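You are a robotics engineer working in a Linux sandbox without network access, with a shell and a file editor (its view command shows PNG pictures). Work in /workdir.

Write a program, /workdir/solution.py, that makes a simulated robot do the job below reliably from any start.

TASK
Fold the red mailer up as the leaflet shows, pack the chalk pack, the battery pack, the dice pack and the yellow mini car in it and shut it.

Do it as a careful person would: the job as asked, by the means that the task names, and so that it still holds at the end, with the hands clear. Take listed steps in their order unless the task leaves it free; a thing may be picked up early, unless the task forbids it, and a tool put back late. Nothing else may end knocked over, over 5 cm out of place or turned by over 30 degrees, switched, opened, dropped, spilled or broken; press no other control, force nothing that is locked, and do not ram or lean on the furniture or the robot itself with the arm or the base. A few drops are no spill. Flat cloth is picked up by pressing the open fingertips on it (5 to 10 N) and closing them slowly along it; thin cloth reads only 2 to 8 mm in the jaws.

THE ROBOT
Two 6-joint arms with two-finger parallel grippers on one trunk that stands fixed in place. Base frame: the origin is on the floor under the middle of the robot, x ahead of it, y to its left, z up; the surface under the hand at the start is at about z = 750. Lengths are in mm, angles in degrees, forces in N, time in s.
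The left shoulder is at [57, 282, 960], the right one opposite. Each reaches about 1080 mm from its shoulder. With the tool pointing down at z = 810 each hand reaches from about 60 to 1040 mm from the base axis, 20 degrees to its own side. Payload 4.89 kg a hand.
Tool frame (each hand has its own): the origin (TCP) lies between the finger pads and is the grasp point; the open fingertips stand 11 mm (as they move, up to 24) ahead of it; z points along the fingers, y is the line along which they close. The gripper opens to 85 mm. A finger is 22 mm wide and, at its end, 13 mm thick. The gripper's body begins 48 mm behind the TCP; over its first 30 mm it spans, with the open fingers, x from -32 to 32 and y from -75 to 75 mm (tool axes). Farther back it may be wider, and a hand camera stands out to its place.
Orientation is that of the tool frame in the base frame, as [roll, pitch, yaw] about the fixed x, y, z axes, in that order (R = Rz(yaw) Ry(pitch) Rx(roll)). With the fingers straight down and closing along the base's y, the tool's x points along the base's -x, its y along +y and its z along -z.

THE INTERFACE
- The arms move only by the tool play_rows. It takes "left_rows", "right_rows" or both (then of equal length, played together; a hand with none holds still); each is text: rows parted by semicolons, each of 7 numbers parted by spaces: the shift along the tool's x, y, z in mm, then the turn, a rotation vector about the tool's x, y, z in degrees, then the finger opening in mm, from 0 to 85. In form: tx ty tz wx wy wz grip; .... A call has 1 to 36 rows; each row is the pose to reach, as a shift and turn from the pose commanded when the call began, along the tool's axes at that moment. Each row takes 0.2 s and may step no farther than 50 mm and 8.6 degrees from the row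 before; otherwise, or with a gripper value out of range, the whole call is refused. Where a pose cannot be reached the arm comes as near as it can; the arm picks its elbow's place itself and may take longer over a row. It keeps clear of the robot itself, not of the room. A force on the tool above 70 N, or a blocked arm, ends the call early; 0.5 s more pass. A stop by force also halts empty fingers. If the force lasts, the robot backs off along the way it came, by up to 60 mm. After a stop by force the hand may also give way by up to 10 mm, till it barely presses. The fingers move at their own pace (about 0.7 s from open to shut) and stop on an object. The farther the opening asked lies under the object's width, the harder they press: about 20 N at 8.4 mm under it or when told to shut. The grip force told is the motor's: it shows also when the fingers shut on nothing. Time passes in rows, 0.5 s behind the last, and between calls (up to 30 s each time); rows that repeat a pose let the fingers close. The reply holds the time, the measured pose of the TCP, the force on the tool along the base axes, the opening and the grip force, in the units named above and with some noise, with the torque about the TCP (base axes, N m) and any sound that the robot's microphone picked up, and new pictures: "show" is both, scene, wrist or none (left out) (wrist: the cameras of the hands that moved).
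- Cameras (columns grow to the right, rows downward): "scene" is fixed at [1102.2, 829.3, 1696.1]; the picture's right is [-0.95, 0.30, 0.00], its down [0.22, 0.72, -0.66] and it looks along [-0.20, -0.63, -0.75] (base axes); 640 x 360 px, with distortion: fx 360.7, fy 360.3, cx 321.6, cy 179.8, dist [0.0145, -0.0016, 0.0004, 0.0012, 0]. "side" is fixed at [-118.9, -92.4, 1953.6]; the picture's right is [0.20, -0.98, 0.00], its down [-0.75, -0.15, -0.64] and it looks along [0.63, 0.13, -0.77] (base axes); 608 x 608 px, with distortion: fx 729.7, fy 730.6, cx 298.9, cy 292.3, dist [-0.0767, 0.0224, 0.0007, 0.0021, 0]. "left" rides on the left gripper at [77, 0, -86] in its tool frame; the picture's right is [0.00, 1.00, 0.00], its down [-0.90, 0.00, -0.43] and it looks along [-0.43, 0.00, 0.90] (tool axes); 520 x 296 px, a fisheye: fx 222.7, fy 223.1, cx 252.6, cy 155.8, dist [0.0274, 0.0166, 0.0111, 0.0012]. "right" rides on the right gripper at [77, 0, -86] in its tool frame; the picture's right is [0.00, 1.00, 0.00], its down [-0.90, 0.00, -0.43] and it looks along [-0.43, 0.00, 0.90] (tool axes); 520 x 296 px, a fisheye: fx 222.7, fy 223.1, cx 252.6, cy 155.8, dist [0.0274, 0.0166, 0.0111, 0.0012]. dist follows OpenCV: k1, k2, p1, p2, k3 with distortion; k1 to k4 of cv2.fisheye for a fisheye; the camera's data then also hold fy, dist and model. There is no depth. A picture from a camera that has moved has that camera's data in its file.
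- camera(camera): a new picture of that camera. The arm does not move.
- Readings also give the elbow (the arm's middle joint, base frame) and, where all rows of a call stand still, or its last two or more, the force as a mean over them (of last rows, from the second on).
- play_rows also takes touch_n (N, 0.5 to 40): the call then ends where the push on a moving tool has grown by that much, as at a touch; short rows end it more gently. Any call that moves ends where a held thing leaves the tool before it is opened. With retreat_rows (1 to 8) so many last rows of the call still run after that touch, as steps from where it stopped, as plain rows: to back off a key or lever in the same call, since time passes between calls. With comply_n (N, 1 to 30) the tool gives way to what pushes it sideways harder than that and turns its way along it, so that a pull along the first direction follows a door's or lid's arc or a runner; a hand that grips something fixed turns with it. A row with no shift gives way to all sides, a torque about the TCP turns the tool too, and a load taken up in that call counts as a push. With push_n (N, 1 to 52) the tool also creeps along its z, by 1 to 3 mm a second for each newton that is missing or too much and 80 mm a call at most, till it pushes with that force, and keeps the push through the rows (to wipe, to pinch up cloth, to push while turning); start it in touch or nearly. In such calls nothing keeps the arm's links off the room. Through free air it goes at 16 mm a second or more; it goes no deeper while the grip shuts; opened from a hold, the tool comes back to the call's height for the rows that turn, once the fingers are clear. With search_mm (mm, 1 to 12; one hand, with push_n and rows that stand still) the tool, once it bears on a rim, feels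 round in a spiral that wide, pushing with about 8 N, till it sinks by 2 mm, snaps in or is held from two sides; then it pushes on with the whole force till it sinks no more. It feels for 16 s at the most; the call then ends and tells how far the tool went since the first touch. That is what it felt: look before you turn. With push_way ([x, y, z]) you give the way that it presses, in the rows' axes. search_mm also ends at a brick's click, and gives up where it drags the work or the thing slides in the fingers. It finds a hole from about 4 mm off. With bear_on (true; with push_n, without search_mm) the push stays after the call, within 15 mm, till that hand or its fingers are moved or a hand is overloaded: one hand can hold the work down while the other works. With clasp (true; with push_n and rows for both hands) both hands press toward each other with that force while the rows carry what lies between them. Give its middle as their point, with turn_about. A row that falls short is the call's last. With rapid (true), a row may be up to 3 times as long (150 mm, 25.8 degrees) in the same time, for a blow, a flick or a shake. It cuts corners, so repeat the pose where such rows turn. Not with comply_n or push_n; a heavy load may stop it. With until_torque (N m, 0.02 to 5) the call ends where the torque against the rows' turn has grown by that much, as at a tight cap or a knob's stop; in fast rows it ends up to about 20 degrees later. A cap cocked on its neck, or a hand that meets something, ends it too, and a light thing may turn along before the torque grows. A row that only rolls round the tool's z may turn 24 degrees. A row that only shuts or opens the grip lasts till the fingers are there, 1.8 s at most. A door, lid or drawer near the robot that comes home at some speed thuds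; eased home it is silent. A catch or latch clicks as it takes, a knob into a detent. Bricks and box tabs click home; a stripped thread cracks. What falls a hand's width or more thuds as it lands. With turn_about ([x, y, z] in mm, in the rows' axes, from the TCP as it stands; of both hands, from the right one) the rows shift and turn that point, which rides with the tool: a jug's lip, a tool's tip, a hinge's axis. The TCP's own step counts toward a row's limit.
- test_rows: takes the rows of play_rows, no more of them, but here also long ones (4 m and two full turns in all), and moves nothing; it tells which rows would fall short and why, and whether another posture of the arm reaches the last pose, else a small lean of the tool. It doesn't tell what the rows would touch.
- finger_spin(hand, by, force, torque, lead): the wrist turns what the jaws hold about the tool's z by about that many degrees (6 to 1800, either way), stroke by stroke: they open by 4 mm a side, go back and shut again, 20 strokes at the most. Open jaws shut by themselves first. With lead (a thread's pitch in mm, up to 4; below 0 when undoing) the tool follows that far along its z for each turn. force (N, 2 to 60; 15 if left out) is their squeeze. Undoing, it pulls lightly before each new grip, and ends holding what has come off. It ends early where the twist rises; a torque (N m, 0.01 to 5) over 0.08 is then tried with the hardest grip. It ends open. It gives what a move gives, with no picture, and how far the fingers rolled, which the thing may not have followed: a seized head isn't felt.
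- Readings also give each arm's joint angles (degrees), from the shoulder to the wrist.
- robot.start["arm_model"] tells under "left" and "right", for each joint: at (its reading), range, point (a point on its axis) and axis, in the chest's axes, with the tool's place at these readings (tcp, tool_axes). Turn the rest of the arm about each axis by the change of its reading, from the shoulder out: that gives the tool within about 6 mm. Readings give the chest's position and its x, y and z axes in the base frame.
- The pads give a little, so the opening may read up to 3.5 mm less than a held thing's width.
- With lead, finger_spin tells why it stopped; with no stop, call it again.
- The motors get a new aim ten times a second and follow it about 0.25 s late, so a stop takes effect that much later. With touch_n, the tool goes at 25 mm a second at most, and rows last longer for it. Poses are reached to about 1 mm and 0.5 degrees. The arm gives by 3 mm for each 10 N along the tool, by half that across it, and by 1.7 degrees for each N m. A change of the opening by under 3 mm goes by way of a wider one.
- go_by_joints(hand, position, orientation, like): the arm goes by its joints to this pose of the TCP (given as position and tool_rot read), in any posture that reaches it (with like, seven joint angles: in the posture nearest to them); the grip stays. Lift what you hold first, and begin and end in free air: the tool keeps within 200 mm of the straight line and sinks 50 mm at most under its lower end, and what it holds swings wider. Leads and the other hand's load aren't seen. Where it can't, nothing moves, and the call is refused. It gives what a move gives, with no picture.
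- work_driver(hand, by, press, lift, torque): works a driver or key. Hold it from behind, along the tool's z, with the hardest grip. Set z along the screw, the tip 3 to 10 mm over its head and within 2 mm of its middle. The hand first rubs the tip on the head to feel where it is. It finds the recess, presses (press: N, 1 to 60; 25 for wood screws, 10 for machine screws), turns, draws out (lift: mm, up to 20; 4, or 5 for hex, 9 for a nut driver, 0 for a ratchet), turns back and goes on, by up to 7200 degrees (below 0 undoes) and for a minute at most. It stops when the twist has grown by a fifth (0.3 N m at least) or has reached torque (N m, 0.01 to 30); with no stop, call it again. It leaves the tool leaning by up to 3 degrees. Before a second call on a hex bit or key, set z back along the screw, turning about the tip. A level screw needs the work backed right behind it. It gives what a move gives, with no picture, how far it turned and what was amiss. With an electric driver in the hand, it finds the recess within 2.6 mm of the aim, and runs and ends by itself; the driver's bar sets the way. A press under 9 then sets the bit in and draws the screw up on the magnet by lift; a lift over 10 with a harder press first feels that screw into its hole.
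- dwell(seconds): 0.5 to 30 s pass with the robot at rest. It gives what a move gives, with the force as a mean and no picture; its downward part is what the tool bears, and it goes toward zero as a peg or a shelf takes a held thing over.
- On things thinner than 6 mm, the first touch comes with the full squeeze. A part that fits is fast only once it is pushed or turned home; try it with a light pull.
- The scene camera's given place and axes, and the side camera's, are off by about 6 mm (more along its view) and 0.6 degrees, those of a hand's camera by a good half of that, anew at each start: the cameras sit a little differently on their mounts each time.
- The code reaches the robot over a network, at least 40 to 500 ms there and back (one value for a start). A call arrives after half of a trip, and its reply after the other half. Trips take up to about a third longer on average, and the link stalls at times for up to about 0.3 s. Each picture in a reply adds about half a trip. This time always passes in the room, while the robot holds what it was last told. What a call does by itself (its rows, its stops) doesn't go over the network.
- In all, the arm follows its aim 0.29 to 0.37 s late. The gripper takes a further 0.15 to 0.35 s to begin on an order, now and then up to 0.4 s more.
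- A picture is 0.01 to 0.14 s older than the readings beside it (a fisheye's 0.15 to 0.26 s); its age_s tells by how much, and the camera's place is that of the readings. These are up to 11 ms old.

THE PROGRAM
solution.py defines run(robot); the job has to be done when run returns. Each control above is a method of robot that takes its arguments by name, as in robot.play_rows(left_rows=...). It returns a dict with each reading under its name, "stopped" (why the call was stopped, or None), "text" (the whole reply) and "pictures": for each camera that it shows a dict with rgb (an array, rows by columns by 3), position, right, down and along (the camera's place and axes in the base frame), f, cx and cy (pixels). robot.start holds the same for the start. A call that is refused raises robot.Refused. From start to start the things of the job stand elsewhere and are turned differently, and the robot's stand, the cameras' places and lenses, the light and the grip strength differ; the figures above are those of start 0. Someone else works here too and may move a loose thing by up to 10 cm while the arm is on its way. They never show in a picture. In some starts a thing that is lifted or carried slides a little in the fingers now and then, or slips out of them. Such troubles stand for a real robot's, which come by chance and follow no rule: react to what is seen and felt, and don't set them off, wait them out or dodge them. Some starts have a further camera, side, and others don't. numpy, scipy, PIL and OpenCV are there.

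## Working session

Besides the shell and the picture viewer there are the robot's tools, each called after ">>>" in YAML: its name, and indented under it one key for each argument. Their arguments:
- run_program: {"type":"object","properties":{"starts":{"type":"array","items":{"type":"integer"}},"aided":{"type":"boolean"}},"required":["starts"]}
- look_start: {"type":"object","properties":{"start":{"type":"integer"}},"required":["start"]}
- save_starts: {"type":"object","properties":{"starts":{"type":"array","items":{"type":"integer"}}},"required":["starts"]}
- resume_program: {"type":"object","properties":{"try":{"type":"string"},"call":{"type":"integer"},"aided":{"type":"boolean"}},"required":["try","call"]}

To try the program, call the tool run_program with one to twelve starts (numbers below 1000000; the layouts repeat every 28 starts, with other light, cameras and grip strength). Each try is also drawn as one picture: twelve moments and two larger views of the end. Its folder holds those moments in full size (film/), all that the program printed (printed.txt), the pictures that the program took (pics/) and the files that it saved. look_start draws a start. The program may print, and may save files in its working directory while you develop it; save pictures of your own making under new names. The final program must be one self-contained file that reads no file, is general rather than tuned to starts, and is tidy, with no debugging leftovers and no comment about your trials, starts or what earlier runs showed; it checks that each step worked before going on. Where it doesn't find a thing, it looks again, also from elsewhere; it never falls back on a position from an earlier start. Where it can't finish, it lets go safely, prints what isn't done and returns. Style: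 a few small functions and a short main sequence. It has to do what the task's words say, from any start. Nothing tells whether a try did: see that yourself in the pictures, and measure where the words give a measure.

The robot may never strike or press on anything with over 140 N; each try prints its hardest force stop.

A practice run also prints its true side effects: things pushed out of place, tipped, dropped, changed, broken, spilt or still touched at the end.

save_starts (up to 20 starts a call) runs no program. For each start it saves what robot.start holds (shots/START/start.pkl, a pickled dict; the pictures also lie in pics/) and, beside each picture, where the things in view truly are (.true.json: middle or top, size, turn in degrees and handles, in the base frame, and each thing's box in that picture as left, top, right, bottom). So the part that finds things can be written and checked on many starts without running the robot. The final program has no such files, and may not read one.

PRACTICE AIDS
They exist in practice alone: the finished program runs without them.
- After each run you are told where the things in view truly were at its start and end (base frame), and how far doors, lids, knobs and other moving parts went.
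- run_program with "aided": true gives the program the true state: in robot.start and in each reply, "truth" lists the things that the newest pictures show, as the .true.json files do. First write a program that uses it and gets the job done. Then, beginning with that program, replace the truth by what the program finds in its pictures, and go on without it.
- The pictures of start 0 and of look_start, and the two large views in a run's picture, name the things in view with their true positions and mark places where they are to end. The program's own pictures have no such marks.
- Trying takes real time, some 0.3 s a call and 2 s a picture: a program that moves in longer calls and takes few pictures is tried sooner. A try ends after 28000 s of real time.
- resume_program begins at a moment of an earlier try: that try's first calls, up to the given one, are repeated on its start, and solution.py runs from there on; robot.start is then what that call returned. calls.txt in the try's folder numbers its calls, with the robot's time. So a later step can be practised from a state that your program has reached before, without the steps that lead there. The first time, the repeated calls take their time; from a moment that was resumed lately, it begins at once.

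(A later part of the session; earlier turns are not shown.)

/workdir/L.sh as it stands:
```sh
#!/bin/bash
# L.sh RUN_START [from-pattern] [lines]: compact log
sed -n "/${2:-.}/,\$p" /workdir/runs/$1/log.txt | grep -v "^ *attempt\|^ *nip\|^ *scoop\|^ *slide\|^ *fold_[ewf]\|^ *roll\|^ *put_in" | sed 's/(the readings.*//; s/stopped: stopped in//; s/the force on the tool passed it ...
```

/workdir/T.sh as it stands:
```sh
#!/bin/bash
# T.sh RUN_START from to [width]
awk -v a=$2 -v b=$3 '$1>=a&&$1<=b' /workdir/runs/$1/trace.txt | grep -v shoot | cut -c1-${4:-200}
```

>>> run_program:
  starts: [67,68,16,20,24,26]
  aided: true

```text
start 67: the program ran to its end; ended at 1861 s after 848 calls; force stops 0; side effects: none; picture: runs/059_start67/film.png
truly, at the start (base frame, mm): red mailer middle [354.0, 506.0, 751.0], turned -97.0 degrees; chalk pack middle [452.0, 175.0, 767.0], turned 82.0 degrees; red mailer inside top [358.0, 506.0, 753.0], turned -97.0 degrees; battery pack middle [382.0, 181.0, 767.0], turned 89.0 degrees; dice pack middle [312.0, 186.0, 768.0], turned 95.0 degrees; yellow mini car middle [522.0, 170.0, 769.0], turned 80.0 degrees; red mailer back wall middle [439.0, 496.0, 751.0], turned to -0.0 degrees (shut 90.0, open 0.0); red mailer left back ear middle [453.0, 620.0, 751.0], turned to 0.0 degrees (shut 90.0, open 0.0); red mailer left lid wing middle [537.0, 598.0, 751.0], turned to 0.0 degrees (shut 90.0, open 0.0); red mailer lid middle [523.0, 485.0, 751.0], turned to -0.0 degrees (shut 90.0, open 0.0); red mailer left outer wall middle [370.0, 638.0, 751.0], turned to -0.0 degrees (shut 90.0, open 0.0); red mailer left wall top middle [374.0, 671.0, 751.0], turned to 0.0 degrees (shut 90.0, open 0.0); red mailer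 left inner wall middle [378.0, 703.0, 751.0], turned to 0.0 degrees (shut 90.0, open 0.0); red mailer tuck flap middle [603.0, 475.0, 751.0], turned to -0.0 degrees (shut 90.0, open 0.0); goods board middle [417.0, 178.0, 754.0], turned 86.0 degrees; red mailer right back ear middle [422.0, 372.0, 751.0], turned to 0.0 degrees (shut 90.0, open 0.0)
truly, at the end (base frame, mm): red mailer middle [448.0, 363.0, 752.0], turned -39.0 degrees; chalk pack middle [403.0, 402.0, 761.0], turned 51.0 degrees; red mailer inside top [450.0, 366.0, 753.0], turned -39.0 degrees; battery pack middle [428.0, 381.0, 761.0], turned 51.0 degrees; dice pack middle [448.0, 366.0, 763.0], turned 51.0 degrees; yellow mini car middle [482.0, 344.0, 764.0], turned 51.0 degrees; red mailer tuck flap middle [414.0, 321.0, 797.0], turned to 96.7 degrees (shut 90.0, open 0.0); red mailer right wall top middle [526.0, 300.0, 810.0], turned to 95.0 degrees (shut 90.0, open 0.0); red mailer lid middle [448.0, 363.0, 817.0], turned to 82.1 degrees (shut 90.0, open 0.0); red mailer left wall top middle [370.0, 425.0, 811.0], turned to 84.6 degrees (shut 90.0, open 0.0); red mailer right lid wing middle [516.0, 304.0, 795.0], turned to 96.5 degrees (shut 90.0, open 0.0); red mailer front wall middle [412.0, 318.0, 781.0], turned to 89.7 degrees (shut 90.0, open 0.0); red mailer right front ear middle [506.0, 275.0, 780.0], turned to 89.5 degrees (shut 90.0, open 0.0); red mailer left lid wing middle [376.0, 417.0, 795.0], turned to 95.5 degrees (shut 90.0, open 0.0); goods board middle [417.0, 178.0, 754.0], turned 86.0 degrees; red mailer right inner wall middle [523.0, 302.0, 781.0], turned to 85.3 degrees (shut 90.0, open 0.0)
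truly, parts that move: red mailer back wall turns from 90 (shut) to 0 (open) degrees: -0 at the start, -0.1 to 160.1 on the way, 91.3 at the end; red mailer left back ear turns from 90 (shut) to 0 (open) degrees: 0 at the start, -75.6 to 147.7 on the way, 89.5 at the end; red mailer left lid wing turns from 90 (shut) to 0 (open) degrees: 0 at the start, 0 to 159.5 on the way, 95.5 at the end; red mailer lid turns from 90 (shut) to 0 (open) degrees: -0 at the start, -38 to 82.6 on the way, 82.1 at the end; red mailer left outer wall turns from 90 (shut) to 0 (open) degrees: -0 at the start, -0.1 to 90.3 on the way, 89.5 at the end; red mailer left wall top turns from 90 (shut) to 0 (open) degrees: 0 at the start, -0.1 to 98.6 on the way, 84.6 at the end; red mailer left inner wall turns from 90 (shut) to 0 (open) degrees: 0 at the start, -0.1 to 109.2 on the way, 94.6 at the end; red mailer tuck flap turns from 90 (shut) to 0 (open) degrees: -0 at the start, -0.8 to 112.9 on the way, 96.7 at the end
fold the left lid wing: the right hand fell short
shut the lid: the lid does not go down
The mailer is folded, packed and shut.

start 68: the program ran to its end; ended at 1715 s after 833 calls; force stops 0; side effects: none; picture: runs/059_start68/film.png
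truly, at the start (base frame, mm): red mailer middle [430.0, 515.0, 751.0], turned 48.0 degrees; chalk pack middle [564.0, 241.0, 767.0], turned -167.0 degrees; red mailer inside top [427.0, 518.0, 753.0], turned 48.0 degrees; battery pack middle [584.0, 174.0, 767.0], turned -160.0 degrees; dice pack middle [604.0, 107.0, 768.0], turned -154.0 degrees; yellow mini car middle [544.0, 309.0, 769.0], turned -170.0 degrees; red mailer front wall middle [494.0, 458.0, 751.0], turned to 0.0 degrees (shut 90.0, open 0.0); red mailer back wall middle [366.0, 573.0, 751.0], turned to -0.0 degrees (shut 90.0, open 0.0); red mailer left outer wall middle [342.0, 416.0, 751.0], turned to -0.0 degrees (shut 90.0, open 0.0); red mailer left front ear middle [410.0, 366.0, 751.0], turned to -0.0 degrees (shut 90.0, open 0.0); red mailer left back ear middle [284.0, 479.0, 751.0], turned to 0.0 degrees (shut 90.0, open 0.0); red mailer left wall top middle [320.0, 391.0, 751.0], turned to 0.0 degrees (shut 90.0, open 0.0); red mailer right outer wall middle [519.0, 614.0, 751.0], turned to -0.0 degrees (shut 90.0, open 0.0); red mailer right front ear middle [577.0, 551.0, 751.0], turned to -0.0 degrees (shut 90.0, open 0.0); red mailer left inner wall middle [298.0, 367.0, 751.0], turned to 0.0 degrees (shut 90.0, open 0.0); red mailer right back ear middle [451.0, 664.0, 751.0], turned to 0.0 degrees (shut 90.0, open 0.0)
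truly, at the end (base frame, mm): red mailer middle [390.0, 382.0, 751.0], turned -93.0 degrees; chalk pack middle [564.0, 237.0, 767.0], turned -166.0 degrees; red mailer inside top [394.0, 381.0, 753.0], turned -93.0 degrees; battery pack middle [585.0, 171.0, 767.0], turned -159.0 degrees; dice pack middle [606.0, 104.0, 768.0], turned -153.0 degrees; yellow mini car middle [543.0, 304.0, 769.0], turned -169.0 degrees; red mailer right lid wing middle [463.0, 264.0, 862.0], turned to -0.3 degrees (shut 90.0, open 0.0); red mailer tuck flap middle [498.0, 375.0, 937.0], turned to -0.5 degrees (shut 90.0, open 0.0); red mailer lid middle [469.0, 377.0, 862.0], turned to -18.0 degrees (shut 90.0, open 0.0); red mailer left lid wing middle [476.0, 490.0, 862.0], turned to 0.7 degrees (shut 90.0, open 0.0); red mailer right back ear middle [417.0, 278.0, 781.0], turned to 86.2 degrees (shut 90.0, open 0.0); red mailer right front ear middle [353.0, 283.0, 779.0], turned to 88.2 degrees (shut 90.0, open 0.0); red mailer left inner wall middle [396.0, 496.0, 814.0], turned to 73.6 degrees (shut 90.0, open 0.0); red mailer right wall top middle [380.0, 216.0, 752.0], turned to -0.1 degrees (shut 90.0, open 0.0); red mailer right inner wall middle [378.0, 184.0, 752.0], turned to -0.1 degrees (shut 90.0, open 0.0); red mailer left wall top middle [398.0, 523.0, 801.0], turned to 35.1 degrees (shut 90.0, open 0.0)
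truly, parts that move: red mailer front wall turns from 90 (shut) to 0 (open) degrees: 0 at the start, 0 to 157 on the way, 91.2 at the end; red mailer back wall turns from 90 (shut) to 0 (open) degrees: -0 at the start, -0 to 159.8 on the way, 86.8 at the end; red mailer left outer wall turns from 90 (shut) to 0 (open) degrees: -0 at the start, -0 to 90.5 on the way, 50.4 at the end; red mailer left front ear turns from 90 (shut) to 0 (open) degrees: -0 at the start, -65.7 to 148.8 on the way, 87.6 at the end; red mailer left back ear turns from 90 (shut) to 0 (open) degrees: 0 at the start, -74.7 to 148.4 on the way, 86.3 at the end; red mailer left wall top turns from 90 (shut) to 0 (open) degrees: 0 at the start, -0.1 to 66.9 on the way, 35.1 at the end; red mailer right outer wall turns from 90 (shut) to 0 (open) degrees: -0 at the start, -0 to 1.1 on the way, 0.3 at the end; red mailer right front ear turns from 90 (shut) to 0 (open) degrees: -0 at the start, -65.7 to 151.7 on the way, 88.2 at the end
Giving up, as it has failed too often.  Not done: roll the left side wall; roll the right side wall; fold the right lid wing; fold the left lid wing; crease the tuck flap; pack the chalk pack; pack the battery pack; pack the dice pack; pack the yellow mini car; shut the lid.

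start 16: the program ran to its end; ended at 1598 s after 760 calls; force stops 0; side effects: none; picture: runs/059_start16/film.png
truly, at the start (base frame, mm): red mailer middle [670.0, 102.0, 752.0], turned -140.0 degrees; chalk pack middle [560.0, -202.0, 767.0], turned -148.0 degrees; red mailer inside top [673.0, 99.0, 753.0], turned -140.0 degrees; battery pack middle [600.0, -259.0, 767.0], turned -142.0 degrees; dice pack middle [640.0, -316.0, 768.0], turned -135.0 degrees; yellow mini car middle [519.0, -145.0, 769.0], turned -151.0 degrees; red mailer right front ear middle [520.0, 87.0, 752.0], turned to -0.0 degrees (shut 90.0, open 0.0); red mailer right outer wall middle [568.0, 17.0, 752.0], turned to -0.0 degrees (shut 90.0, open 0.0); red mailer front wall middle [615.0, 168.0, 752.0], turned to 0.0 degrees (shut 90.0, open 0.0); red mailer right wall top middle [543.0, -4.0, 752.0], turned to 0.0 degrees (shut 90.0, open 0.0); red mailer right inner wall middle [518.0, -25.0, 752.0], turned to 0.0 degrees (shut 90.0, open 0.0); goods board middle [580.0, -231.0, 754.0], turned -145.0 degrees; red mailer right back ear middle [629.0, -43.0, 752.0], turned to -0.0 degrees (shut 90.0, open 0.0); red mailer back wall middle [726.0, 36.0, 752.0], turned to -0.0 degrees (shut 90.0, open 0.0); red mailer left front ear middle [712.0, 247.0, 752.0], turned to -0.0 degrees (shut 90.0, open 0.0); red mailer left outer wall middle [772.0, 188.0, 752.0], turned to -0.0 degrees (shut 90.0, open 0.0)
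truly, at the end (base frame, mm): red mailer middle [675.0, 67.0, 751.0], turned -65.0 degrees; chalk pack middle [652.0, 121.0, 761.0], turned -156.0 degrees; red mailer inside top [678.0, 69.0, 753.0], turned -65.0 degrees; battery pack middle [664.0, 92.0, 761.0], turned -156.0 degrees; dice pack middle [674.0, 68.0, 762.0], turned -156.0 degrees; yellow mini car middle [696.0, 33.0, 763.0], turned -156.0 degrees; red mailer left wall top middle [633.0, 158.0, 810.0], turned to 92.0 degrees (shut 90.0, open 0.0); red mailer right wall top middle [717.0, -24.0, 810.0], turned to 93.6 degrees (shut 90.0, open 0.0); red mailer left lid wing middle [638.0, 149.0, 787.0], turned to 96.5 degrees (shut 90.0, open 0.0); red mailer left front ear middle [604.0, 145.0, 780.0], turned to 89.5 degrees (shut 90.0, open 0.0); red mailer left outer wall middle [631.0, 161.0, 781.0], turned to 89.5 degrees (shut 90.0, open 0.0); red mailer left inner wall middle [634.0, 155.0, 781.0], turned to 87.3 degrees (shut 90.0, open 0.0); red mailer lid middle [675.0, 68.0, 808.0], turned to 91.1 degrees (shut 90.0, open 0.0); red mailer front wall middle [623.0, 44.0, 781.0], turned to 89.0 degrees (shut 90.0, open 0.0); red mailer right front ear middle [687.0, -37.0, 780.0], turned to 89.5 degrees (shut 90.0, open 0.0); red mailer left back ear middle [661.0, 171.0, 779.0], turned to 89.5 degrees (shut 90.0, open 0.0)
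truly, parts that move: red mailer right front ear turns from 90 (shut) to 0 (open) degrees: -0 at the start, -68 to 155 on the way, 89.5 at the end; red mailer right outer wall turns from 90 (shut) to 0 (open) degrees: -0 at the start, -0 to 90.5 on the way, 89.6 at the end; red mailer front wall turns from 90 (shut) to 0 (open) degrees: 0 at the start, 0 to 157.6 on the way, 89 at the end; red mailer right wall top turns from 90 (shut) to 0 (open) degrees: 0 at the start, 0 to 98.3 on the way, 93.6 at the end; red mailer right inner wall turns from 90 (shut) to 0 (open) degrees: 0 at the start, 0 to 108.8 on the way, 85.7 at the end; red mailer right back ear turns from 90 (shut) to 0 (open) degrees: -0 at the start, -68.8 to 146.3 on the way, 89.5 at the end; red mailer back wall turns from 90 (shut) to 0 (open) degrees: -0 at the start, -0 to 158 on the way, 91.3 at the end; red mailer left front ear turns from 90 (shut) to 0 (open) degrees: -0 at the start, -68 to 152.5 on the way, 89.5 at the end
The mailer is folded, packed and shut.

start 20: the program ran to its end; ended at 1241 s after 734 calls; force stops 0; side effects: none; picture: runs/059_start20/film.png
truly, at the start (base frame, mm): red mailer middle [729.0, 109.0, 751.0], turned -137.0 degrees; chalk pack middle [465.0, -259.0, 767.0], turned -102.0 degrees; red mailer inside top [732.0, 106.0, 753.0], turned -137.0 degrees; battery pack middle [535.0, -269.0, 767.0], turned -95.0 degrees; dice pack middle [604.0, -279.0, 768.0], turned -89.0 degrees; yellow mini car middle [396.0, -248.0, 769.0], turned -105.0 degrees; red mailer right front ear middle [580.0, 86.0, 751.0], turned to -0.0 degrees (shut 90.0, open 0.0); red mailer right outer wall middle [632.0, 18.0, 751.0], turned to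 -0.0 degrees (shut 90.0, open 0.0); red mailer right wall top middle [608.0, -4.0, 751.0], turned to 0.0 degrees (shut 90.0, open 0.0); red mailer right inner wall middle [584.0, -26.0, 751.0], turned to 0.0 degrees (shut 90.0, open 0.0); red mailer front wall middle [671.0, 172.0, 751.0], turned to -0.0 degrees (shut 90.0, open 0.0); red mailer right back ear middle [695.0, -38.0, 751.0], turned to 0.0 degrees (shut 90.0, open 0.0); goods board middle [500.0, -264.0, 754.0], turned -99.0 degrees; red mailer back wall middle [788.0, 45.0, 751.0], turned to -0.0 degrees (shut 90.0, open 0.0); red mailer left front ear middle [764.0, 256.0, 751.0], turned to -0.0 degrees (shut 90.0, open 0.0); red mailer right lid wing middle [762.0, -94.0, 751.0], turned to 0.0 degrees (shut 90.0, open 0.0)
truly, at the end (base frame, mm): red mailer middle [623.0, -57.0, 751.0], turned -100.0 degrees; chalk pack middle [639.0, 4.0, 761.0], turned 170.0 degrees; red mailer inside top [627.0, -57.0, 753.0], turned -100.0 degrees; battery pack middle [631.0, -27.0, 761.0], turned 170.0 degrees; dice pack middle [629.0, -53.0, 762.0], turned 170.0 degrees; red mailer right wall top middle [606.0, -156.0, 810.0], turned to 91.2 degrees (shut 90.0, open 0.0); red mailer left wall top middle [640.0, 42.0, 810.0], turned to 93.8 degrees (shut 90.0, open 0.0); red mailer right front ear middle [574.0, -150.0, 780.0], turned to 89.5 degrees (shut 90.0, open 0.0); red mailer left front ear middle [608.0, 47.0, 780.0], turned to 89.5 degrees (shut 90.0, open 0.0); red mailer right lid wing middle [608.0, -145.0, 787.0], turned to 97.0 degrees (shut 90.0, open 0.0); red mailer right outer wall middle [605.0, -159.0, 781.0], turned to 89.5 degrees (shut 90.0, open 0.0); red mailer left lid wing middle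 [638.0, 31.0, 787.0], turned to 97.0 degrees (shut 90.0, open 0.0); red mailer right inner wall middle [606.0, -152.0, 781.0], turned to 88.1 degrees (shut 90.0, open 0.0); red mailer lid middle [623.0, -57.0, 808.0], turned to 91.1 degrees (shut 90.0, open 0.0); red mailer left outer wall middle [641.0, 45.0, 781.0], turned to 89.6 degrees (shut 90.0, open 0.0); red mailer left inner wall middle [639.0, 38.0, 781.0], turned to 85.5 degrees (shut 90.0, open 0.0)
truly, parts that move: red mailer right front ear turns from 90 (shut) to 0 (open) degrees: -0 at the start, -68.8 to 154.1 on the way, 89.5 at the end; red mailer right outer wall turns from 90 (shut) to 0 (open) degrees: -0 at the start, -0.1 to 90.4 on the way, 89.5 at the end; red mailer right wall top turns from 90 (shut) to 0 (open) degrees: 0 at the start, -0.1 to 98.4 on the way, 91.2 at the end; red mailer right inner wall turns from 90 (shut) to 0 (open) degrees: 0 at the start, 0 to 109.1 on the way, 88.1 at the end; red mailer front wall turns from 90 (shut) to 0 (open) degrees: -0 at the start, -0 to 158 on the way, 89.1 at the end; red mailer right back ear turns from 90 (shut) to 0 (open) degrees: 0 at the start, -68.7 to 147.4 on the way, 89.4 at the end; red mailer back wall turns from 90 (shut) to 0 (open) degrees: -0 at the start, -0 to 157.9 on the way, 91.3 at the end; red mailer left front ear turns from 90 (shut) to 0 (open) degrees: -0 at the start, -68.8 to 153.1 on the way, 89.5 at the end
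The mailer is folded, packed and shut.

start 24: the program ran to its end; ended at 1276 s after 739 calls; force stops 0; side effects: none; picture: runs/059_start24/film.png
truly, at the start (base frame, mm): red mailer middle [736.0, 209.0, 751.0], turned -154.0 degrees; chalk pack middle [556.0, -171.0, 767.0], turned 109.0 degrees; red mailer inside top [738.0, 206.0, 753.0], turned -154.0 degrees; battery pack middle [491.0, -197.0, 767.0], turned 115.0 degrees; dice pack middle [426.0, -224.0, 768.0], turned 122.0 degrees; yellow mini car middle [620.0, -144.0, 769.0], turned 106.0 degrees; red mailer right front ear middle [587.0, 232.0, 751.0], turned to -0.0 degrees (shut 90.0, open 0.0); red mailer right outer wall middle [616.0, 152.0, 751.0], turned to -0.0 degrees (shut 90.0, open 0.0); red mailer right wall top middle [586.0, 138.0, 751.0], turned to 0.0 degrees (shut 90.0, open 0.0); red mailer right inner wall middle [557.0, 124.0, 751.0], turned to 0.0 degrees (shut 90.0, open 0.0); red mailer front wall middle [699.0, 287.0, 751.0], turned to 0.0 degrees (shut 90.0, open 0.0); red mailer right back ear middle [660.0, 79.0, 751.0], turned to 0.0 degrees (shut 90.0, open 0.0); red mailer back wall middle [773.0, 132.0, 751.0], turned to -0.0 degrees (shut 90.0, open 0.0); goods board middle [523.0, -184.0, 754.0], turned 112.0 degrees; red mailer right lid wing middle [707.0, 6.0, 751.0], turned to 0.0 degrees (shut 90.0, open 0.0); red mailer left front ear middle [812.0, 340.0, 751.0], turned to -0.0 degrees (shut 90.0, open 0.0)
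truly, at the end (base frame, mm): red mailer middle [655.0, 114.0, 752.0], turned -67.0 degrees; chalk pack middle [635.0, 170.0, 761.0], turned -157.0 degrees; red mailer inside top [658.0, 116.0, 753.0], turned -67.0 degrees; battery pack middle [647.0, 139.0, 761.0], turned -157.0 degrees; dice pack middle [657.0, 116.0, 763.0], turned -157.0 degrees; yellow mini car middle [675.0, 79.0, 764.0], turned -157.0 degrees; red mailer left wall top middle [615.0, 206.0, 810.0], turned to 91.5 degrees (shut 90.0, open 0.0); red mailer right wall top middle [694.0, 22.0, 810.0], turned to 95.0 degrees (shut 90.0, open 0.0); red mailer left front ear middle [586.0, 194.0, 780.0], turned to 89.5 degrees (shut 90.0, open 0.0); red mailer left lid wing middle [620.0, 197.0, 787.0], turned to 96.8 degrees (shut 90.0, open 0.0); red mailer left outer wall middle [614.0, 209.0, 781.0], turned to 89.5 degrees (shut 90.0, open 0.0); red mailer left inner wall middle [616.0, 203.0, 781.0], turned to 87.8 degrees (shut 90.0, open 0.0); red mailer lid middle [655.0, 115.0, 808.0], turned to 91.2 degrees (shut 90.0, open 0.0); red mailer right front ear middle [665.0, 10.0, 780.0], turned to 89.5 degrees (shut 90.0, open 0.0); red mailer left back ear middle [643.0, 219.0, 779.0], turned to 89.5 degrees (shut 90.0, open 0.0); red mailer front wall middle [602.0, 92.0, 781.0], turned to 89.2 degrees (shut 90.0, open 0.0)
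truly, parts that move: red mailer right front ear turns from 90 (shut) to 0 (open) degrees: -0 at the start, -68.2 to 151.3 on the way, 89.5 at the end; red mailer right outer wall turns from 90 (shut) to 0 (open) degrees: -0 at the start, -0.1 to 90.4 on the way, 89.6 at the end; red mailer right wall top turns from 90 (shut) to 0 (open) degrees: 0 at the start, 0 to 98.5 on the way, 95 at the end; red mailer right inner wall turns from 90 (shut) to 0 (open) degrees: 0 at the start, 0 to 108.3 on the way, 85.3 at the end; red mailer front wall turns from 90 (shut) to 0 (open) degrees: 0 at the start, 0 to 157.8 on the way, 89.2 at the end; red mailer right back ear turns from 90 (shut) to 0 (open) degrees: 0 at the start, -68.4 to 147.2 on the way, 89.5 at the end; red mailer back wall turns from 90 (shut) to 0 (open) degrees: -0 at the start, -0 to 157.8 on the way, 91.2 at the end; red mailer right lid wing turns from 90 (shut) to 0 (open) degrees: 0 at the start, -13 to 162.1 on the way, 91.6 at the end
fold the front wall: something is in the way of the holding hand
The mailer is folded, packed and shut.

start 26: the program ran to its end; ended at 1856 s after 1275 calls; force stops 0; side effects: none; picture: runs/059_start26/film.png
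truly, at the start (base frame, mm): red mailer middle [743.0, 236.0, 751.0], turned -121.0 degrees; chalk pack middle [624.0, -155.0, 767.0], turned 131.0 degrees; red mailer inside top [747.0, 234.0, 753.0], turned -121.0 degrees; battery pack middle [573.0, -203.0, 767.0], turned 137.0 degrees; dice pack middle [522.0, -252.0, 768.0], turned 143.0 degrees; yellow mini car middle [674.0, -107.0, 769.0], turned 128.0 degrees; red mailer right front ear middle [606.0, 173.0, 751.0], turned to -0.0 degrees (shut 90.0, open 0.0); red mailer right outer wall middle [675.0, 122.0, 751.0], turned to -0.0 degrees (shut 90.0, open 0.0); red mailer front wall middle [670.0, 280.0, 751.0], turned to 0.0 degrees (shut 90.0, open 0.0); red mailer right wall top middle [658.0, 94.0, 751.0], turned to 0.0 degrees (shut 90.0, open 0.0); goods board middle [598.0, -179.0, 754.0], turned 134.0 degrees; red mailer right inner wall middle [641.0, 66.0, 751.0], turned to 0.0 degrees (shut 90.0, open 0.0); red mailer right back ear middle [751.0, 85.0, 751.0], turned to 0.0 degrees (shut 90.0, open 0.0); red mailer back wall middle [817.0, 192.0, 751.0], turned to -0.0 degrees (shut 90.0, open 0.0); red mailer left front ear middle [735.0, 387.0, 751.0], turned to -0.0 degrees (shut 90.0, open 0.0); red mailer left outer wall middle [812.0, 350.0, 751.0], turned to -0.0 degrees (shut 90.0, open 0.0)
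truly, at the end (base frame, mm): red mailer middle [802.0, 234.0, 751.0], turned -156.0 degrees; chalk pack middle [856.0, 257.0, 761.0], turned 114.0 degrees; red mailer inside top [804.0, 231.0, 753.0], turned -156.0 degrees; battery pack middle [626.0, -87.0, 774.0], turned -171.0 degrees; dice pack middle [522.0, -252.0, 768.0], turned 143.0 degrees; yellow mini car middle [676.0, -108.0, 769.0], turned 128.0 degrees; goods board middle [598.0, -179.0, 754.0], turned 134.0 degrees; red mailer right lid wing middle [746.0, 140.0, 870.0], turned to 96.0 degrees (shut 90.0, open 0.0); red mailer tuck flap middle [838.0, 153.0, 933.0], turned to 57.1 degrees (shut 90.0, open 0.0); red mailer right back ear middle [725.0, 162.0, 782.0], turned to 89.4 degrees (shut 90.0, open 0.0); red mailer right wall top middle [711.0, 194.0, 810.0], turned to 91.6 degrees (shut 90.0, open 0.0); red mailer lid middle [836.0, 159.0, 861.0], turned to -16.7 degrees (shut 90.0, open 0.0); red mailer right outer wall middle [708.0, 192.0, 781.0], turned to 89.5 degrees (shut 90.0, open 0.0); red mailer right inner wall middle [714.0, 195.0, 781.0], turned to 87.7 degrees (shut 90.0, open 0.0)
truly, parts that move: red mailer right front ear turns from 90 (shut) to 0 (open) degrees: -0 at the start, -70.8 to 154.6 on the way, 89.5 at the end; red mailer right outer wall turns from 90 (shut) to 0 (open) degrees: -0 at the start, -0.1 to 90.4 on the way, 89.5 at the end; red mailer front wall turns from 90 (shut) to 0 (open) degrees: 0 at the start, 0 to 158.6 on the way, 90.6 at the end; red mailer right wall top turns from 90 (shut) to 0 (open) degrees: 0 at the start, 0 to 98.5 on the way, 91.6 at the end; red mailer right inner wall turns from 90 (shut) to 0 (open) degrees: 0 at the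 start, 0 to 108.6 on the way, 87.7 at the end; red mailer right back ear turns from 90 (shut) to 0 (open) degrees: 0 at the start, -70.7 to 145.6 on the way, 89.4 at the end; red mailer back wall turns from 90 (shut) to 0 (open) degrees: -0 at the start, -0 to 158.5 on the way, 84.5 at the end; red mailer left front ear turns from 90 (shut) to 0 (open) degrees: -0 at the start, -70.8 to 155 on the way, 89.5 at the end
pack the battery pack: the battery pack has slipped out
pack the battery pack: something is in the way of the fingers
pack the battery pack: something is in the way of the fingers
pack the battery pack: something is in the way of the fingers
pack the battery pack: something is in the way of the fingers
pack the battery pack: something is in the way of the fingers
pack the battery pack: the left hand fell short
pack the battery pack: the left hand fell short
pack the battery pack: the left hand fell short
pack the battery pack: the left hand fell short
pack the battery pack: the left hand fell short
Giving up, as it has failed too often.  Not done: pack the battery pack; pack the dice pack; pack the yellow mini car; shut the lid.
```

```bash
cd /workdir; ./L.sh 059_start68 "" 200 190 | grep -v "move_mailer #\|search #\|snap\|veto" | tail -52; echo; ./L.sh 059_start67 "ROLL THE LEFT" 200 190 | grep -v "move_mailer #\|search #\|snap\|veto"
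```

```text
RAISE THE FRONT WALL way 36 left c24 t45
 survey #10 c66 [429. 515. 48.] .97 fw=46 ERR [ 0.1 0.9 -0.7] TRUE fw=47
MOVE c66 t148
 survey #12 c84 [445. 576. 18.] .96 ERR [-1.1 0.3 0. ] TRUE 
  to [469.1 454.9   8.3]
 survey #14 c101 [470. 455. 8.] .97 ERR [-1.9 -0.2 -0.7] TRUE 
FOLD THE BACK WALL way 20 left c101 t248
 fold_back #18 c136 [471. 455. 8.] .79 bw=19 l=9 ERR [-0.8 0.4 -0.5] TRUE bw=17 l=12
 survey #19 c150 [471. 454. 8.] .94 bw=94 l=-17 rbe=-43 lbe=-45 ERR [-0.8 1.4 -0.5] TRUE bw=94 l=-18 lbe=-43
FOLD THE FRONT WALL way 13 right c150 t362
 survey #22 c176 [471. 455. 8.] .95 fw=93 rfe=-36 lfe=-38 ERR [-1. -0.2 0.1] TRUE fw=94 bw=86 rfe=-37 lfe=-37
MOVE c176 t437
  to [391.  314.8  78.1]
 survey #24 c196 [390. 319. 78.] .56 ERR [-0.6 -1.1 0.1] TRUE bw=83
FOLD THE RIGHT EARS way 0 left c196 t506
 survey #28 c234 [390. 320. 78.] .94 rfe=87 rbe=88 fw=86 bw=87 ERR [-0.7 -0.1 0.1] TRUE fw=87 bw=87 rfe=89 rbe=87
FOLD THE LEFT EARS way 1 right c234 t599
 survey #32 c269 [390. 319. 78.] .92 lfe=89 lbe=89 fw=86 bw=85 ERR [-0.5 -0.9 0. ] TRUE fw=87 bw=86 lfe=87 lbe=86
MOVE c269 t674
  to [390.5 399.1 -92. ]
 survey #34 c290 [390. 398. -92.] .91 ERR [ 0.4 1.3 -0.1] TRUE 
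ROLL THE LEFT SIDE WALL way 0 left c290 t769
 survey #40 c349 [390. 399. -92.] .84 fw=89 low=36 lwt=74 liw=30 ERR [-0.1 0.8 -0.5] TRUE fw=90 low=41 lwt=35 liw=70
ROLL THE LEFT SIDE WALL way 4 left c349 t870
 survey #43 c386 [390. 399. -92.] .89 fw=90 low=51 lwt=25 liw=83 ERR [ 0.1 1.1 -0.4] TRUE fw=90 low=51 lwt=35 liw=71
ROLL THE LEFT SIDE WALL way 2 left c386 t953
 survey #46 c421 [390. 399. -92.] .92 fw=89 low=51 lwt=26 liw=84 ERR [-0.8 -0.1 -0.3] TRUE fw=90 low=51 lwt=35 liw=72
MOVE c421 t1022
  to [390.2 378.9 -92.3]
 survey #48 c440 [391. 379. -92.] .91 fw=124 low=52 lwt=26 liw=83 ERR [-0.5 -0.8 -0.4] TRUE fw=90 low=51 lwt=35 liw=72
ROLL THE LEFT SIDE WALL way 0 left c440 t1093
 survey #51 c476 [391. 380. -93.] .90 fw=90 low=51 lwt=29 liw=85 ERR [-0.9 0. -0.6] TRUE fw=91 low=51 lwt=35 liw=72
ROLL THE LEFT SIDE WALL way 4 left c476 t1164
 survey #54 c510 [392. 380. -93.] .90 fw=90 low=51 lwt=28 liw=84 ERR [-0.3 0.4 0.2] TRUE fw=91 low=51 lwt=35 liw=73
ROLL THE LEFT SIDE WALL way 2 left c510 t1230
 survey #57 c545 [392. 381. -93.] .89 fw=90 low=51 lwt=26 liw=83 ERR [-0.9 -0.2 0.1] TRUE fw=91 low=50 lwt=35 liw=73
MOVE c545 t1299
  to [392.1 400.8 -92.9]
 survey #59 c562 [391. 401. -93.] .93 fw=89 low=49 lwt=27 liw=84 ERR [ 1.3 -0.7 -0.1] TRUE fw=90 low=50 lwt=35 liw=73
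ROLL THE LEFT SIDE WALL way 0 left c562 t1357
 survey #62 c598 [391. 403. -93.] .91 fw=89 low=51 lwt=23 liw=85 ERR [-0.5 -0.3 -0.2] TRUE fw=90 low=50 lwt=35 liw=73
ROLL THE LEFT SIDE WALL way 4 left c598 t1433
 survey #65 c636 [390. 403. -93.] .90 fw=89 low=52 lwt=27 liw=84 ERR [ 0.3 0.9 -0.2] TRUE fw=90 low=51 lwt=35 liw=73
ROLL THE LEFT SIDE WALL way 2 left c636 t1513
 survey #68 c671 [390. 403. -93.] .91 fw=90 low=52 lwt=27 liw=85 ERR [-0.9 -0. -0.3] TRUE fw=90 low=52 lwt=34 liw=74
MOVE c671 t1581
  to [390.1 383.  -93.3]
 survey #70 c689 [390. 382. -93.] .92 fw=91 low=52 lwt=28 liw=85 ERR [ 0.8 0.3 -0.5] TRUE fw=91 low=52 lwt=34 liw=73
ROLL THE LEFT SIDE WALL way 0 left c689 t1648
 survey #73 c725 [389. 383. -94.] .88 fw=90 low=49 lwt=60 liw=83 ERR [-0.6 0.6 -0.7] TRUE fw=91 low=50 lwt=35 liw=74
END cpu 280 mem 182

ROLL THE LEFT SIDE WALL way 4 left c316 t874
   heard: click, click
 survey #45 c375 [601. 363. -68.] .88 fw=83 low=87 lwt=93 liw=88 ERR [-1.1 2.1 0.2] TRUE fw=88 low=90 lwt=85 liw=95
ROLL THE RIGHT SIDE WALL way 1 right c375 t996
   heard: click, click
 survey #51 c435 [603. 363. -68.] .90 fw=87 row=88 rwt=94 riw=88 ERR [0.5 0.5 0.3] TRUE fw=88 row=90 rwt=94 riw=86 lwt=85
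MOVE c435 t1120
  to [362.5 382.5 -87.7]
 survey #53 c454 [362. 383. -88.] .87 ERR [-0.9 0.9 0.2] TRUE lwt=85
FOLD THE RIGHT LID WING way 1 right c454 t1209
 survey #56 c483 [363. 383. -88.] .88 rlw=94 l=-20 ERR [-2. 1.3 -0. ] TRUE l=-20 rlw=96 lwt=85
FOLD THE LEFT LID WING way 0 left c483 t1284
  TROUBLE the right hand fell short c506
 survey #59 c514 [365. 384. -88.] .89 llw=94 l=-19 ERR [-1.6 1.8 -0.1] TRUE l=-21 llw=96 lwt=85
MOVE c514 t1378
  to [445.4 363.8 -38.1]
 survey #61 c532 [446. 364. -38.] .74 ERR [-1.4 1.2 -0.1] TRUE lwt=85
CREASE THE TUCK FLAP way 4 left c532 t1455
 fold_tuck #63 c546 [447. 363. -38.] .82 l=-27 tf=2 ERR [-0.4 0.5 -0.1] TRUE l=-20 lwt=85
 survey #64 c562 [446. 364. -38.] .77 tf=57 l=-20 ERR [-0.6 1.3 -0.3] TRUE l=-20 tf=58 lwt=85
PACK THE CHALK PACK way 0 right c567 t1528
 survey #71 c598 [446. 365. -39.] .88 ERR [-1. 1.7 -0.5] TRUE lwt=85
PACK THE BATTERY PACK way 0 right c605 t1598
 survey #79 c635 [446. 365. -38.] .78 ERR [-1. 1.5 -0.3] TRUE lwt=85
PACK THE DICE PACK way 0 right c642 t1665
 survey #87 c672 [446. 365. -38.] .78 ERR [-0.7 1.6 -0.5] TRUE lwt=85
PACK THE YELLOW MINI CAR way 0 right c676 t1724
 survey #95 c707 [446. 365. -39.] .77 ERR [-0.6 2. -0.6] TRUE lwt=85
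SHUT THE LID way 0 left c709 t1784
 shut_lid #98 c723 [446. 365. -38.] .72 l=-26 ERR [-0.5 1.6 -0.5] TRUE l=-20 lwt=85
  TROUBLE the lid does not go down c735
 survey #99 c742 [447. 365. -39.] .83 bw=91 l=81 tf=97 ERR [-1. 1.8 0.4] TRUE bw=91 l=82 tf=97 lwt=85
END cpu 283 mem 177
```

```bash
cd /workdir; ./L.sh 059_start26 "PACK THE CHALK" 200 190 | grep -v "move_mailer #\|snap\|veto" | head -70
```

```text
PACK THE CHALK PACK way 0 right c493 t1016
  search #56 chalk pack [ 626. -155.] in box [ 221. -161.] ERR [1.7 0.2] -1
  search #57 chalk pack [ 625. -157.] in box [ 222. -163.] ERR [ 0.9 -2.1] -0
 survey #60 c526 [679. 113. -65.] .92 ERR [ 0.1 0.3 -0.3] TRUE 
  search #61 chalk pack [662. 174.] in box [-62.  10.] ERR [6.9 7.6] -1
  search #63 battery pack [ 575. -203.] in box [ 244. -227.] ERR [ 1.6 -0.4] -0
PACK THE BATTERY PACK way 0 right c534 t1074
  search #64 battery pack [ 575. -203.] in box [ 244. -227.] ERR [ 1.6 -0.4] -0
  search #65 battery pack [ 574. -205.] in box [ 246. -228.] ERR [ 1.  -2.2] -0
  TROUBLE the battery pack has slipped out c556
 survey #68 c563 [679. 113. -65.] .92 ERR [ 0.2 0.2 -0.4] TRUE 
  search #70 battery pack [629. -82.] in box [ 157. -127.] ERR [2.9 2.9] 3
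PACK THE BATTERY PACK way 1 left c568 t1119
  search #71 battery pack [629. -90.] in box [ 164. -131.] ERR [ 2.7 -5.2] -12
  search #72 battery pack [630. -86.] in box [ 160. -128.] ERR [ 3.6 -0.9] -0
  SHIFT [-30. -20.   0.]
  TROUBLE something is in the way of the fingers c581
 survey #74 c587 [679. 113. -65.] .93 ERR [ 0.2 0.3 -0.4] TRUE 
  search #76 battery pack [629. -82.] in box [ 157. -127.] ERR [3.  2.6] 3
PACK THE BATTERY PACK way 0 right c593 t1157
  search #77 battery pack [629. -82.] in box [ 157. -127.] ERR [2.9 2.8] 3
  search #78 battery pack [630. -86.] in box [ 161. -127.] ERR [ 4.1 -0.8] -0
  SHIFT [-30. -20.   0.]
  TROUBLE something is in the way of the fingers c606
 survey #80 c612 [679. 113. -65.] .92 ERR [ 0.2 0.4 -0.4] TRUE 
  search #82 battery pack [629. -82.] in box [ 157. -127.] ERR [3.2 4.1] 3
MOVE c617 t1189
  to [759.2 173.4 -75.4]
 survey #84 c635 [760. 175. -76.] .95 ERR [ 0.2 -1.3 0.4] TRUE 
  search #86 battery pack [629. -82.] in box [ 216. -191.] ERR [3.  3.9] 3
PACK THE BATTERY PACK way 1 left c640 t1259
  search #87 battery pack [627. -91.] in box [ 224. -194.] ERR [ 1.4 -4.5] -11
  search #88 battery pack [629. -86.] in box [ 220. -192.] ERR [ 3.3 -0.1] -1
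  SHIFT [-30. -20.   0.]
  TROUBLE something is in the way of the fingers c652
 survey #90 c658 [761. 175. -76.] .94 ERR [ 0.7 -0.6 0.3] TRUE 
  search #92 battery pack [629. -83.] in box [ 218. -191.] ERR [2.7 3.4] 2
PACK THE BATTERY PACK way 1 left c663 t1298
  search #93 battery pack [628. -90.] in box [ 225. -194.] ERR [ 1.7 -4.3] -13
  search #94 battery pack [629. -86.] in box [ 221. -192.] ERR [ 3.2 -0.3] -2
  SHIFT [-30. -20.   0.]
  TROUBLE something is in the way of the fingers c677
 survey #96 c683 [761. 176. -76.] .95 ERR [ 0.9 -0.3 0.2] TRUE 
  search #98 battery pack [629. -82.] in box [ 218. -191.] ERR [2.9 3.8] 3
PACK THE BATTERY PACK way 1 left c688 t1339
  search #99 battery pack [627. -90.] in box [ 225. -195.] ERR [ 1.2 -4.4] -10
  search #100 battery pack [629. -86.] in box [ 222. -192.] ERR [ 3.4 -0.4] -1
  SHIFT [-30. -20.   0.]
  TROUBLE something is in the way of the fingers c702
 survey #102 c708 [761. 176. -76.] .94 ERR [ 1.1 -0. 0.2] TRUE 
  search #104 battery pack [629. -83.] in box [ 218. -192.] ERR [2.7 3.3] 3
MOVE c713 t1380
  to [ 801.1  236.  -105.8]
 survey #106 c731 [ 803. 235. -106.] .92 ERR [-1.3 1. 0. ] TRUE 
  search #108 battery pack [629. -83.] in box [353. -79.] ERR [3.3 3.5] 3
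PACK THE BATTERY PACK way 1 left c736 t1448
  search #110 battery pack [624. -88.] in box [360. -83.] ERR [-2.4 -1.7] -17
  search #111 battery pack [629. -87.] in box [357. -78.] ERR [ 3.2 -0.7] -1
  SHIFT [-30. -20.   0.]
  TROUBLE the left hand fell short c751
 survey #113 c757 [ 804. 235. -106.] .92 ERR [-0.4 0.8 -0.1] TRUE 
  search #115 battery pack [629. -83.] in box [354. -80.] ERR [2.9 3.2] 3
PACK THE BATTERY PACK way 1 left c762 t1517
  search #116 battery pack [648. -87.] in box [353. -61.] ERR [21.5 -1.2] 81
  search #117 battery pack [625. -83.] in box [355. -84.] ERR [-1.3  3. ] 4
  search #118 battery pack [629. -85.] in box [356. -79.] ERR [3.  0.5] 0
  SHIFT [-30. -20.   0.]
  TROUBLE the left hand fell short c777
 survey #120 c783 [ 804. 235. -106.] .92 ERR [-0. 0.7 -0.1] TRUE 
  search #122 battery pack [629. -82.] in box [353. -81.] ERR [2.7 3.6] 2
```

```bash
cd /workdir; ./T.sh 059_start68 318 346 250 | sed 's/ R \[.*F\[[^]]*\] g[0-9.]* *$//' ; echo; ./T.sh 059_start68 362 384 250; echo; ./T.sh 059_start67 345 372 250
```

```text
318 821 scoop:1390 *L [-189.3 0.7 100.8] F[ 0.1 -0.7 0.3] g85.1
319 822 scoop:1391 *L [-207.9 1. 138. ] F[-0.5 -0.1 0.8] g85.1
324 830 roll_side:1475 *L [-228. -0.8 87.9] F[ 0.6 -0.1 0.2] g35.1
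329 835 roll_side:1477 *L [-123.9 -0.2 80.2] F[-1.4 -0.3 -0.2] g35.1
330 837 roll_side:1478 *L [-92.2 0.3 56.5] F[-3.5 1.4 3. ] g35.5
331 839 roll_side:1484 *L [-87.7 0.7 6.4] F[0.5 0.2 1.7] g36.0
332 843 roll_side:1485 *L [-99.2 -0.3 8.7] F[4.9 2.3 0.8] g9.6
333 845 roll_side:1486 *L [-99.2 -0.3 8.7] F[ 4.4 -3.2 13.8] g9.6
334 850 roll_side:1487 L [-99.3 -0.1 8.6] F[ 4.1 -0.7 13.9] g9.6
335 852 roll_side:1488 *L [-100.1 -1.1 6.6] F[ 0.6 0.4 -1. ] g22.6
336 853 roll_side:1489 *L [-99.8 -1.9 76.5] F[-0.9 -0.7 -0.1] g22.6
337 855 roll_side:1490 *L [-100.5 -1.8 77.4] F[-0.5 0.2 0.3] g0.0
338 856 roll_side:1491 *L [-98.9 0.5 66.7] F[-0.7 0.9 0. ] g0.0
339 859 roll_side:1492 *L [-100.6 0.4 58.6] F[-1.9 -6.1 23.1] g0.0
340 860 roll_side:1493 *L [-99.5 -1.3 75.4] F[-0.1 -1.1 -0.4] g0.0
341 861 roll_side:1494 *L [-114.9 1.1 115.1] F[-1. -0.7 -0.2] g0.0
342 862 attempt:1714 L [-115.7 1.7 115.2] F[0.5 1.2 0. ] g0.0 *R [59.1 -9.4 13.2] F[ 0.3 0.3 -0.2] g0.2 
343 863 attempt:1715 L [-115.7 1.7 115.2] F[ 0.6 -0.1 -0.4] g0.0 *R [ 54.8 -9.2 136.6] F[0.2 0. 0.3] g0.2 
344 866 go_to_first:1070 *L [-52.8 -59.4 361.2] F[ 0.3 0.7 -0.4] g85.3
345 869 go_to_first:1070 L [-52.9 -59.3 361.1] F[-0.3 -0.1 -0.4] g85.3 *R [176.4 -4.7 326.9] F[ 0.4 -1.4 -0.6] g85.4 

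366 917 roll_side:1483 *L [-93.9 0. 53.4] F[-0.3 0.3 -0.5] g35.1 R [55.3 0.8 4.1] F[ 4.4 -3.5 39. ] g0.0 
367 920 roll_side:1484 *L [-88.7 -0.8 5.4] F[0.5 0.1 0.7] g35.3 R [55.3 0.8 4.1] F[ 4.5 -2.6 38.7] g0.0 
368 924 roll_side:1485 *L [-100.1 -0.6 6.8] F[ 6.1 2.2 -1.5] g9.3 R [54.6 0.8 4.3] F[ 1.2 -2.6 39. ] g0.0 
369 926 roll_side:1486 *L [-100.2 -0.6 6.7] F[ 9.3 -4.1 16. ] g9.3 R [54.5 0.9 4.3] F[ 0.9 -0.8 38.2] g0.0 
370 930 roll_side:1487 L [-100.4 -0.4 6.5] F[ 7.6 -2.2 11.4] g9.3 R [54.4 0.9 4.3] F[-0.2 -0.6 38.9] g0.0 
371 932 roll_side:1488 *L [-100. -0.8 9.1] F[ 0.6 0.8 -0.1] g22.2 R [54.3 0.9 4.3] F[ 0.5 -0.7 39.1] g0.0 
372 933 roll_side:1489 *L [-99.9 -0.2 79.2] F[0.4 0.2 0. ] g22.2 R [54.3 0.9 4.3] F[ 0.3 -1.6 38.7] g0.0 
373 935 roll_side:1490 *L [-100.2 -0.5 79.3] F[-0.2 0.8 -1.1] g0.0 R [54.3 0.9 4.3] F[-0.1 -0.9 39.2] g0.0 
374 936 roll_side:1491 *L [-99.3 0. 66.4] F[-0.3 -0.9 1.2] g0.0 R [54.3 0.9 4.3] F[ 1. -1.6 38.7] g0.0 
375 939 roll_side:1492 *L [-99.6 -0.1 61. ] F[ 2.3 -6.3 24.8] g0.0 R [54.4 1. 4.3] F[-1. -1.2 38.9] g0.0 
376 940 roll_side:1493 *L [-98.2 -2.3 78.6] F[-0.2 -0.2 0.4] g0.0 R [54.3 1. 4.3] F[-0.1 -0.7 37.5] g0.0 
377 941 roll_side:1494 *L [-115.9 1.3 115.3] F[0.3 0. 0.3] g0.0 R [54.3 1. 4.3] F[-0.3 -2.3 39.3] g0.0 
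378 942 attempt:1714 L [-115.8 1.4 115.3] F[0.1 0.4 0.4] g0.0 *R [58.1 -0.6 10.1] F[-0.3 -0.5 0.7] g0.0 
379 944 attempt:1715 L [-115.7 1.3 115.3] F[ 0.7 0.2 -0.6] g0.0 *R [ 54.8 -2.1 141.1] F[-0.1 -0.3 0.7] g0.0 
380 947 go_to_first:1070 *L [-54.9 -58.9 359.4] F[0.1 0.4 0.6] g85.1 R [ 54.6 -2.2 141.1] F[ 0.2 -1.3 -0.2] g0.0 
381 950 go_to_first:1070 L [-54.8 -58.9 359.4] F[-0.3 0.5 0.1] g85.1 *R [172.5 -2.5 328.8] F[ 0.4 0.4 -0.1] g85.2 
382 952 go_to_first:1070 L [-54.9 -58.9 359.4] F[-1.1 1.2 0. ] g85.1 *R [174.4 -6. 325. ] F[-0.4 0.2 -0.1] g85.2 

345 938 scoop:1391 *L [-207.5 0.9 136.8] F[ 0.2 -0.3 0.1] g85.1 R [56.1 4. 4.1] F[ 2. -3.1 39.4] g0.2 
350 947 roll_side:1475 *L [-229.1 0.6 88.5] F[ 0.3 -0.1 0.1] g34.9 R [55.9 4.1 4.1] F[ 2.2 -2.4 39.9] g0.2 
355 954 roll_side:1477 *L [-125.1 -0.2 80.8] F[-0.9 0.2 -0.3] g34.5 R [55.7 4.3 4.1] F[ 1. -2.4 39.6] g0.2 
356 956 roll_side:1478 *L [-92. 0.5 57. ] F[1. 1.3 4. ] g35.5 R [55.7 4.3 4.1] F[ 1.5 -2.9 38.5] g0.2 
357 959 roll_side:1484 *L [-86.4 -0.5 7.5] F[ 0.8 -0.5 1.6] g35.9 R [55.7 4.3 4.1] F[ 1.4 -2.2 38.9] g0.2 
358 963 roll_side:1485 *L [-97.8 -0.3 9.4] F[ 6.2 -0. -3.2] g9.2 R [55.6 4.3 4.1] F[ 1.7 -3.1 39.5] g0.2 
359 965 roll_side:1486 *L [-97.9 -0.2 9.3] F[ 7.3 -3.4 11.6] g9.2 R [55.5 4.4 4.2] F[-0.1 -1.5 39.4] g0.2 
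360 970 roll_side:1487 L [-97.9 -0.1 9.1] F[ 6.7 -2.6 12. ] g9.2 R [55.4 4.4 4.2] F[ 0.4 -1.4 39.2] g0.2 
361 972 roll_side:1488 *L [-100.8 -0.8 6. ] F[-0.3 0.6 0. ] g22.5 R [55.4 4.4 4.1] F[ 0.7 -1.2 39.5] g0.2 
362 973 roll_side:1489 *L [-100.5 -1. 76.4] F[0.3 0.4 0.6] g22.5 R [55.4 4.4 4.1] F[ 0.9 -1.1 39.6] g0.2 
363 976 roll_side:1490 *L [-100.6 -0.7 77.2] F[0.4 0.4 0.9] g0.0 R [55.5 4.4 4.1] F[ 0.9 -1.2 40. ] g0.2 
364 977 roll_side:1491 *L [-99. 0.2 66.6] F[-0.9 -0.2 0.2] g0.0 R [55.5 4.3 4.1] F[ 0.3 -2.3 39.4] g0.2 
365 980 roll_side:1492 *L [-98.1 1.1 61.5] F[-0. -5.1 24.4] g0.0 R [55.6 4.4 4.2] F[-0.7 0.4 37.9] g0.2 heard: click, click
366 981 roll_side:1493 *L [-99. -0.8 76. ] F[-0.2 -1.2 0.3] g0.0 R [55.5 4.3 4.1] F[ 0.8 -2. 39.2] g0.2 
367 982 roll_side:1494 *L [-115.4 0.8 115.7] F[0.4 0.7 0.5] g0.0 R [55.5 4.4 4.1] F[-0.4 -1.3 39.7] g0.2 
368 983 attempt:1714 L [-115.5 1.5 114.8] F[ 0.9 0.5 -1.5] g0.0 *R [57.4 -0.4 8.4] F[0. 0.1 0.7] g0.2 
369 985 attempt:1715 L [-115.5 1.5 114.7] F[ 0.4 -0.1 0.4] g0.0 *R [ 55.5 0.4 140. ] F[-0.2 -0.3 -0.7] g0.2 
370 990 go_to_first:1070 *L [-104.7 -110.7 324.9] F[-0.1 0.6 0.1] g85.2 R [ 55.4 0.5 140.3] F[-0.3 -0.2 -0.3] g0.2 
371 994 go_to_first:1070 L [-104.6 -110.6 324.9] F[0. 0. 0.2] g85.2 *R [ 120.4 -100.2 325.9] F[ 0.4 0.4 -0.6] g85.2 
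```

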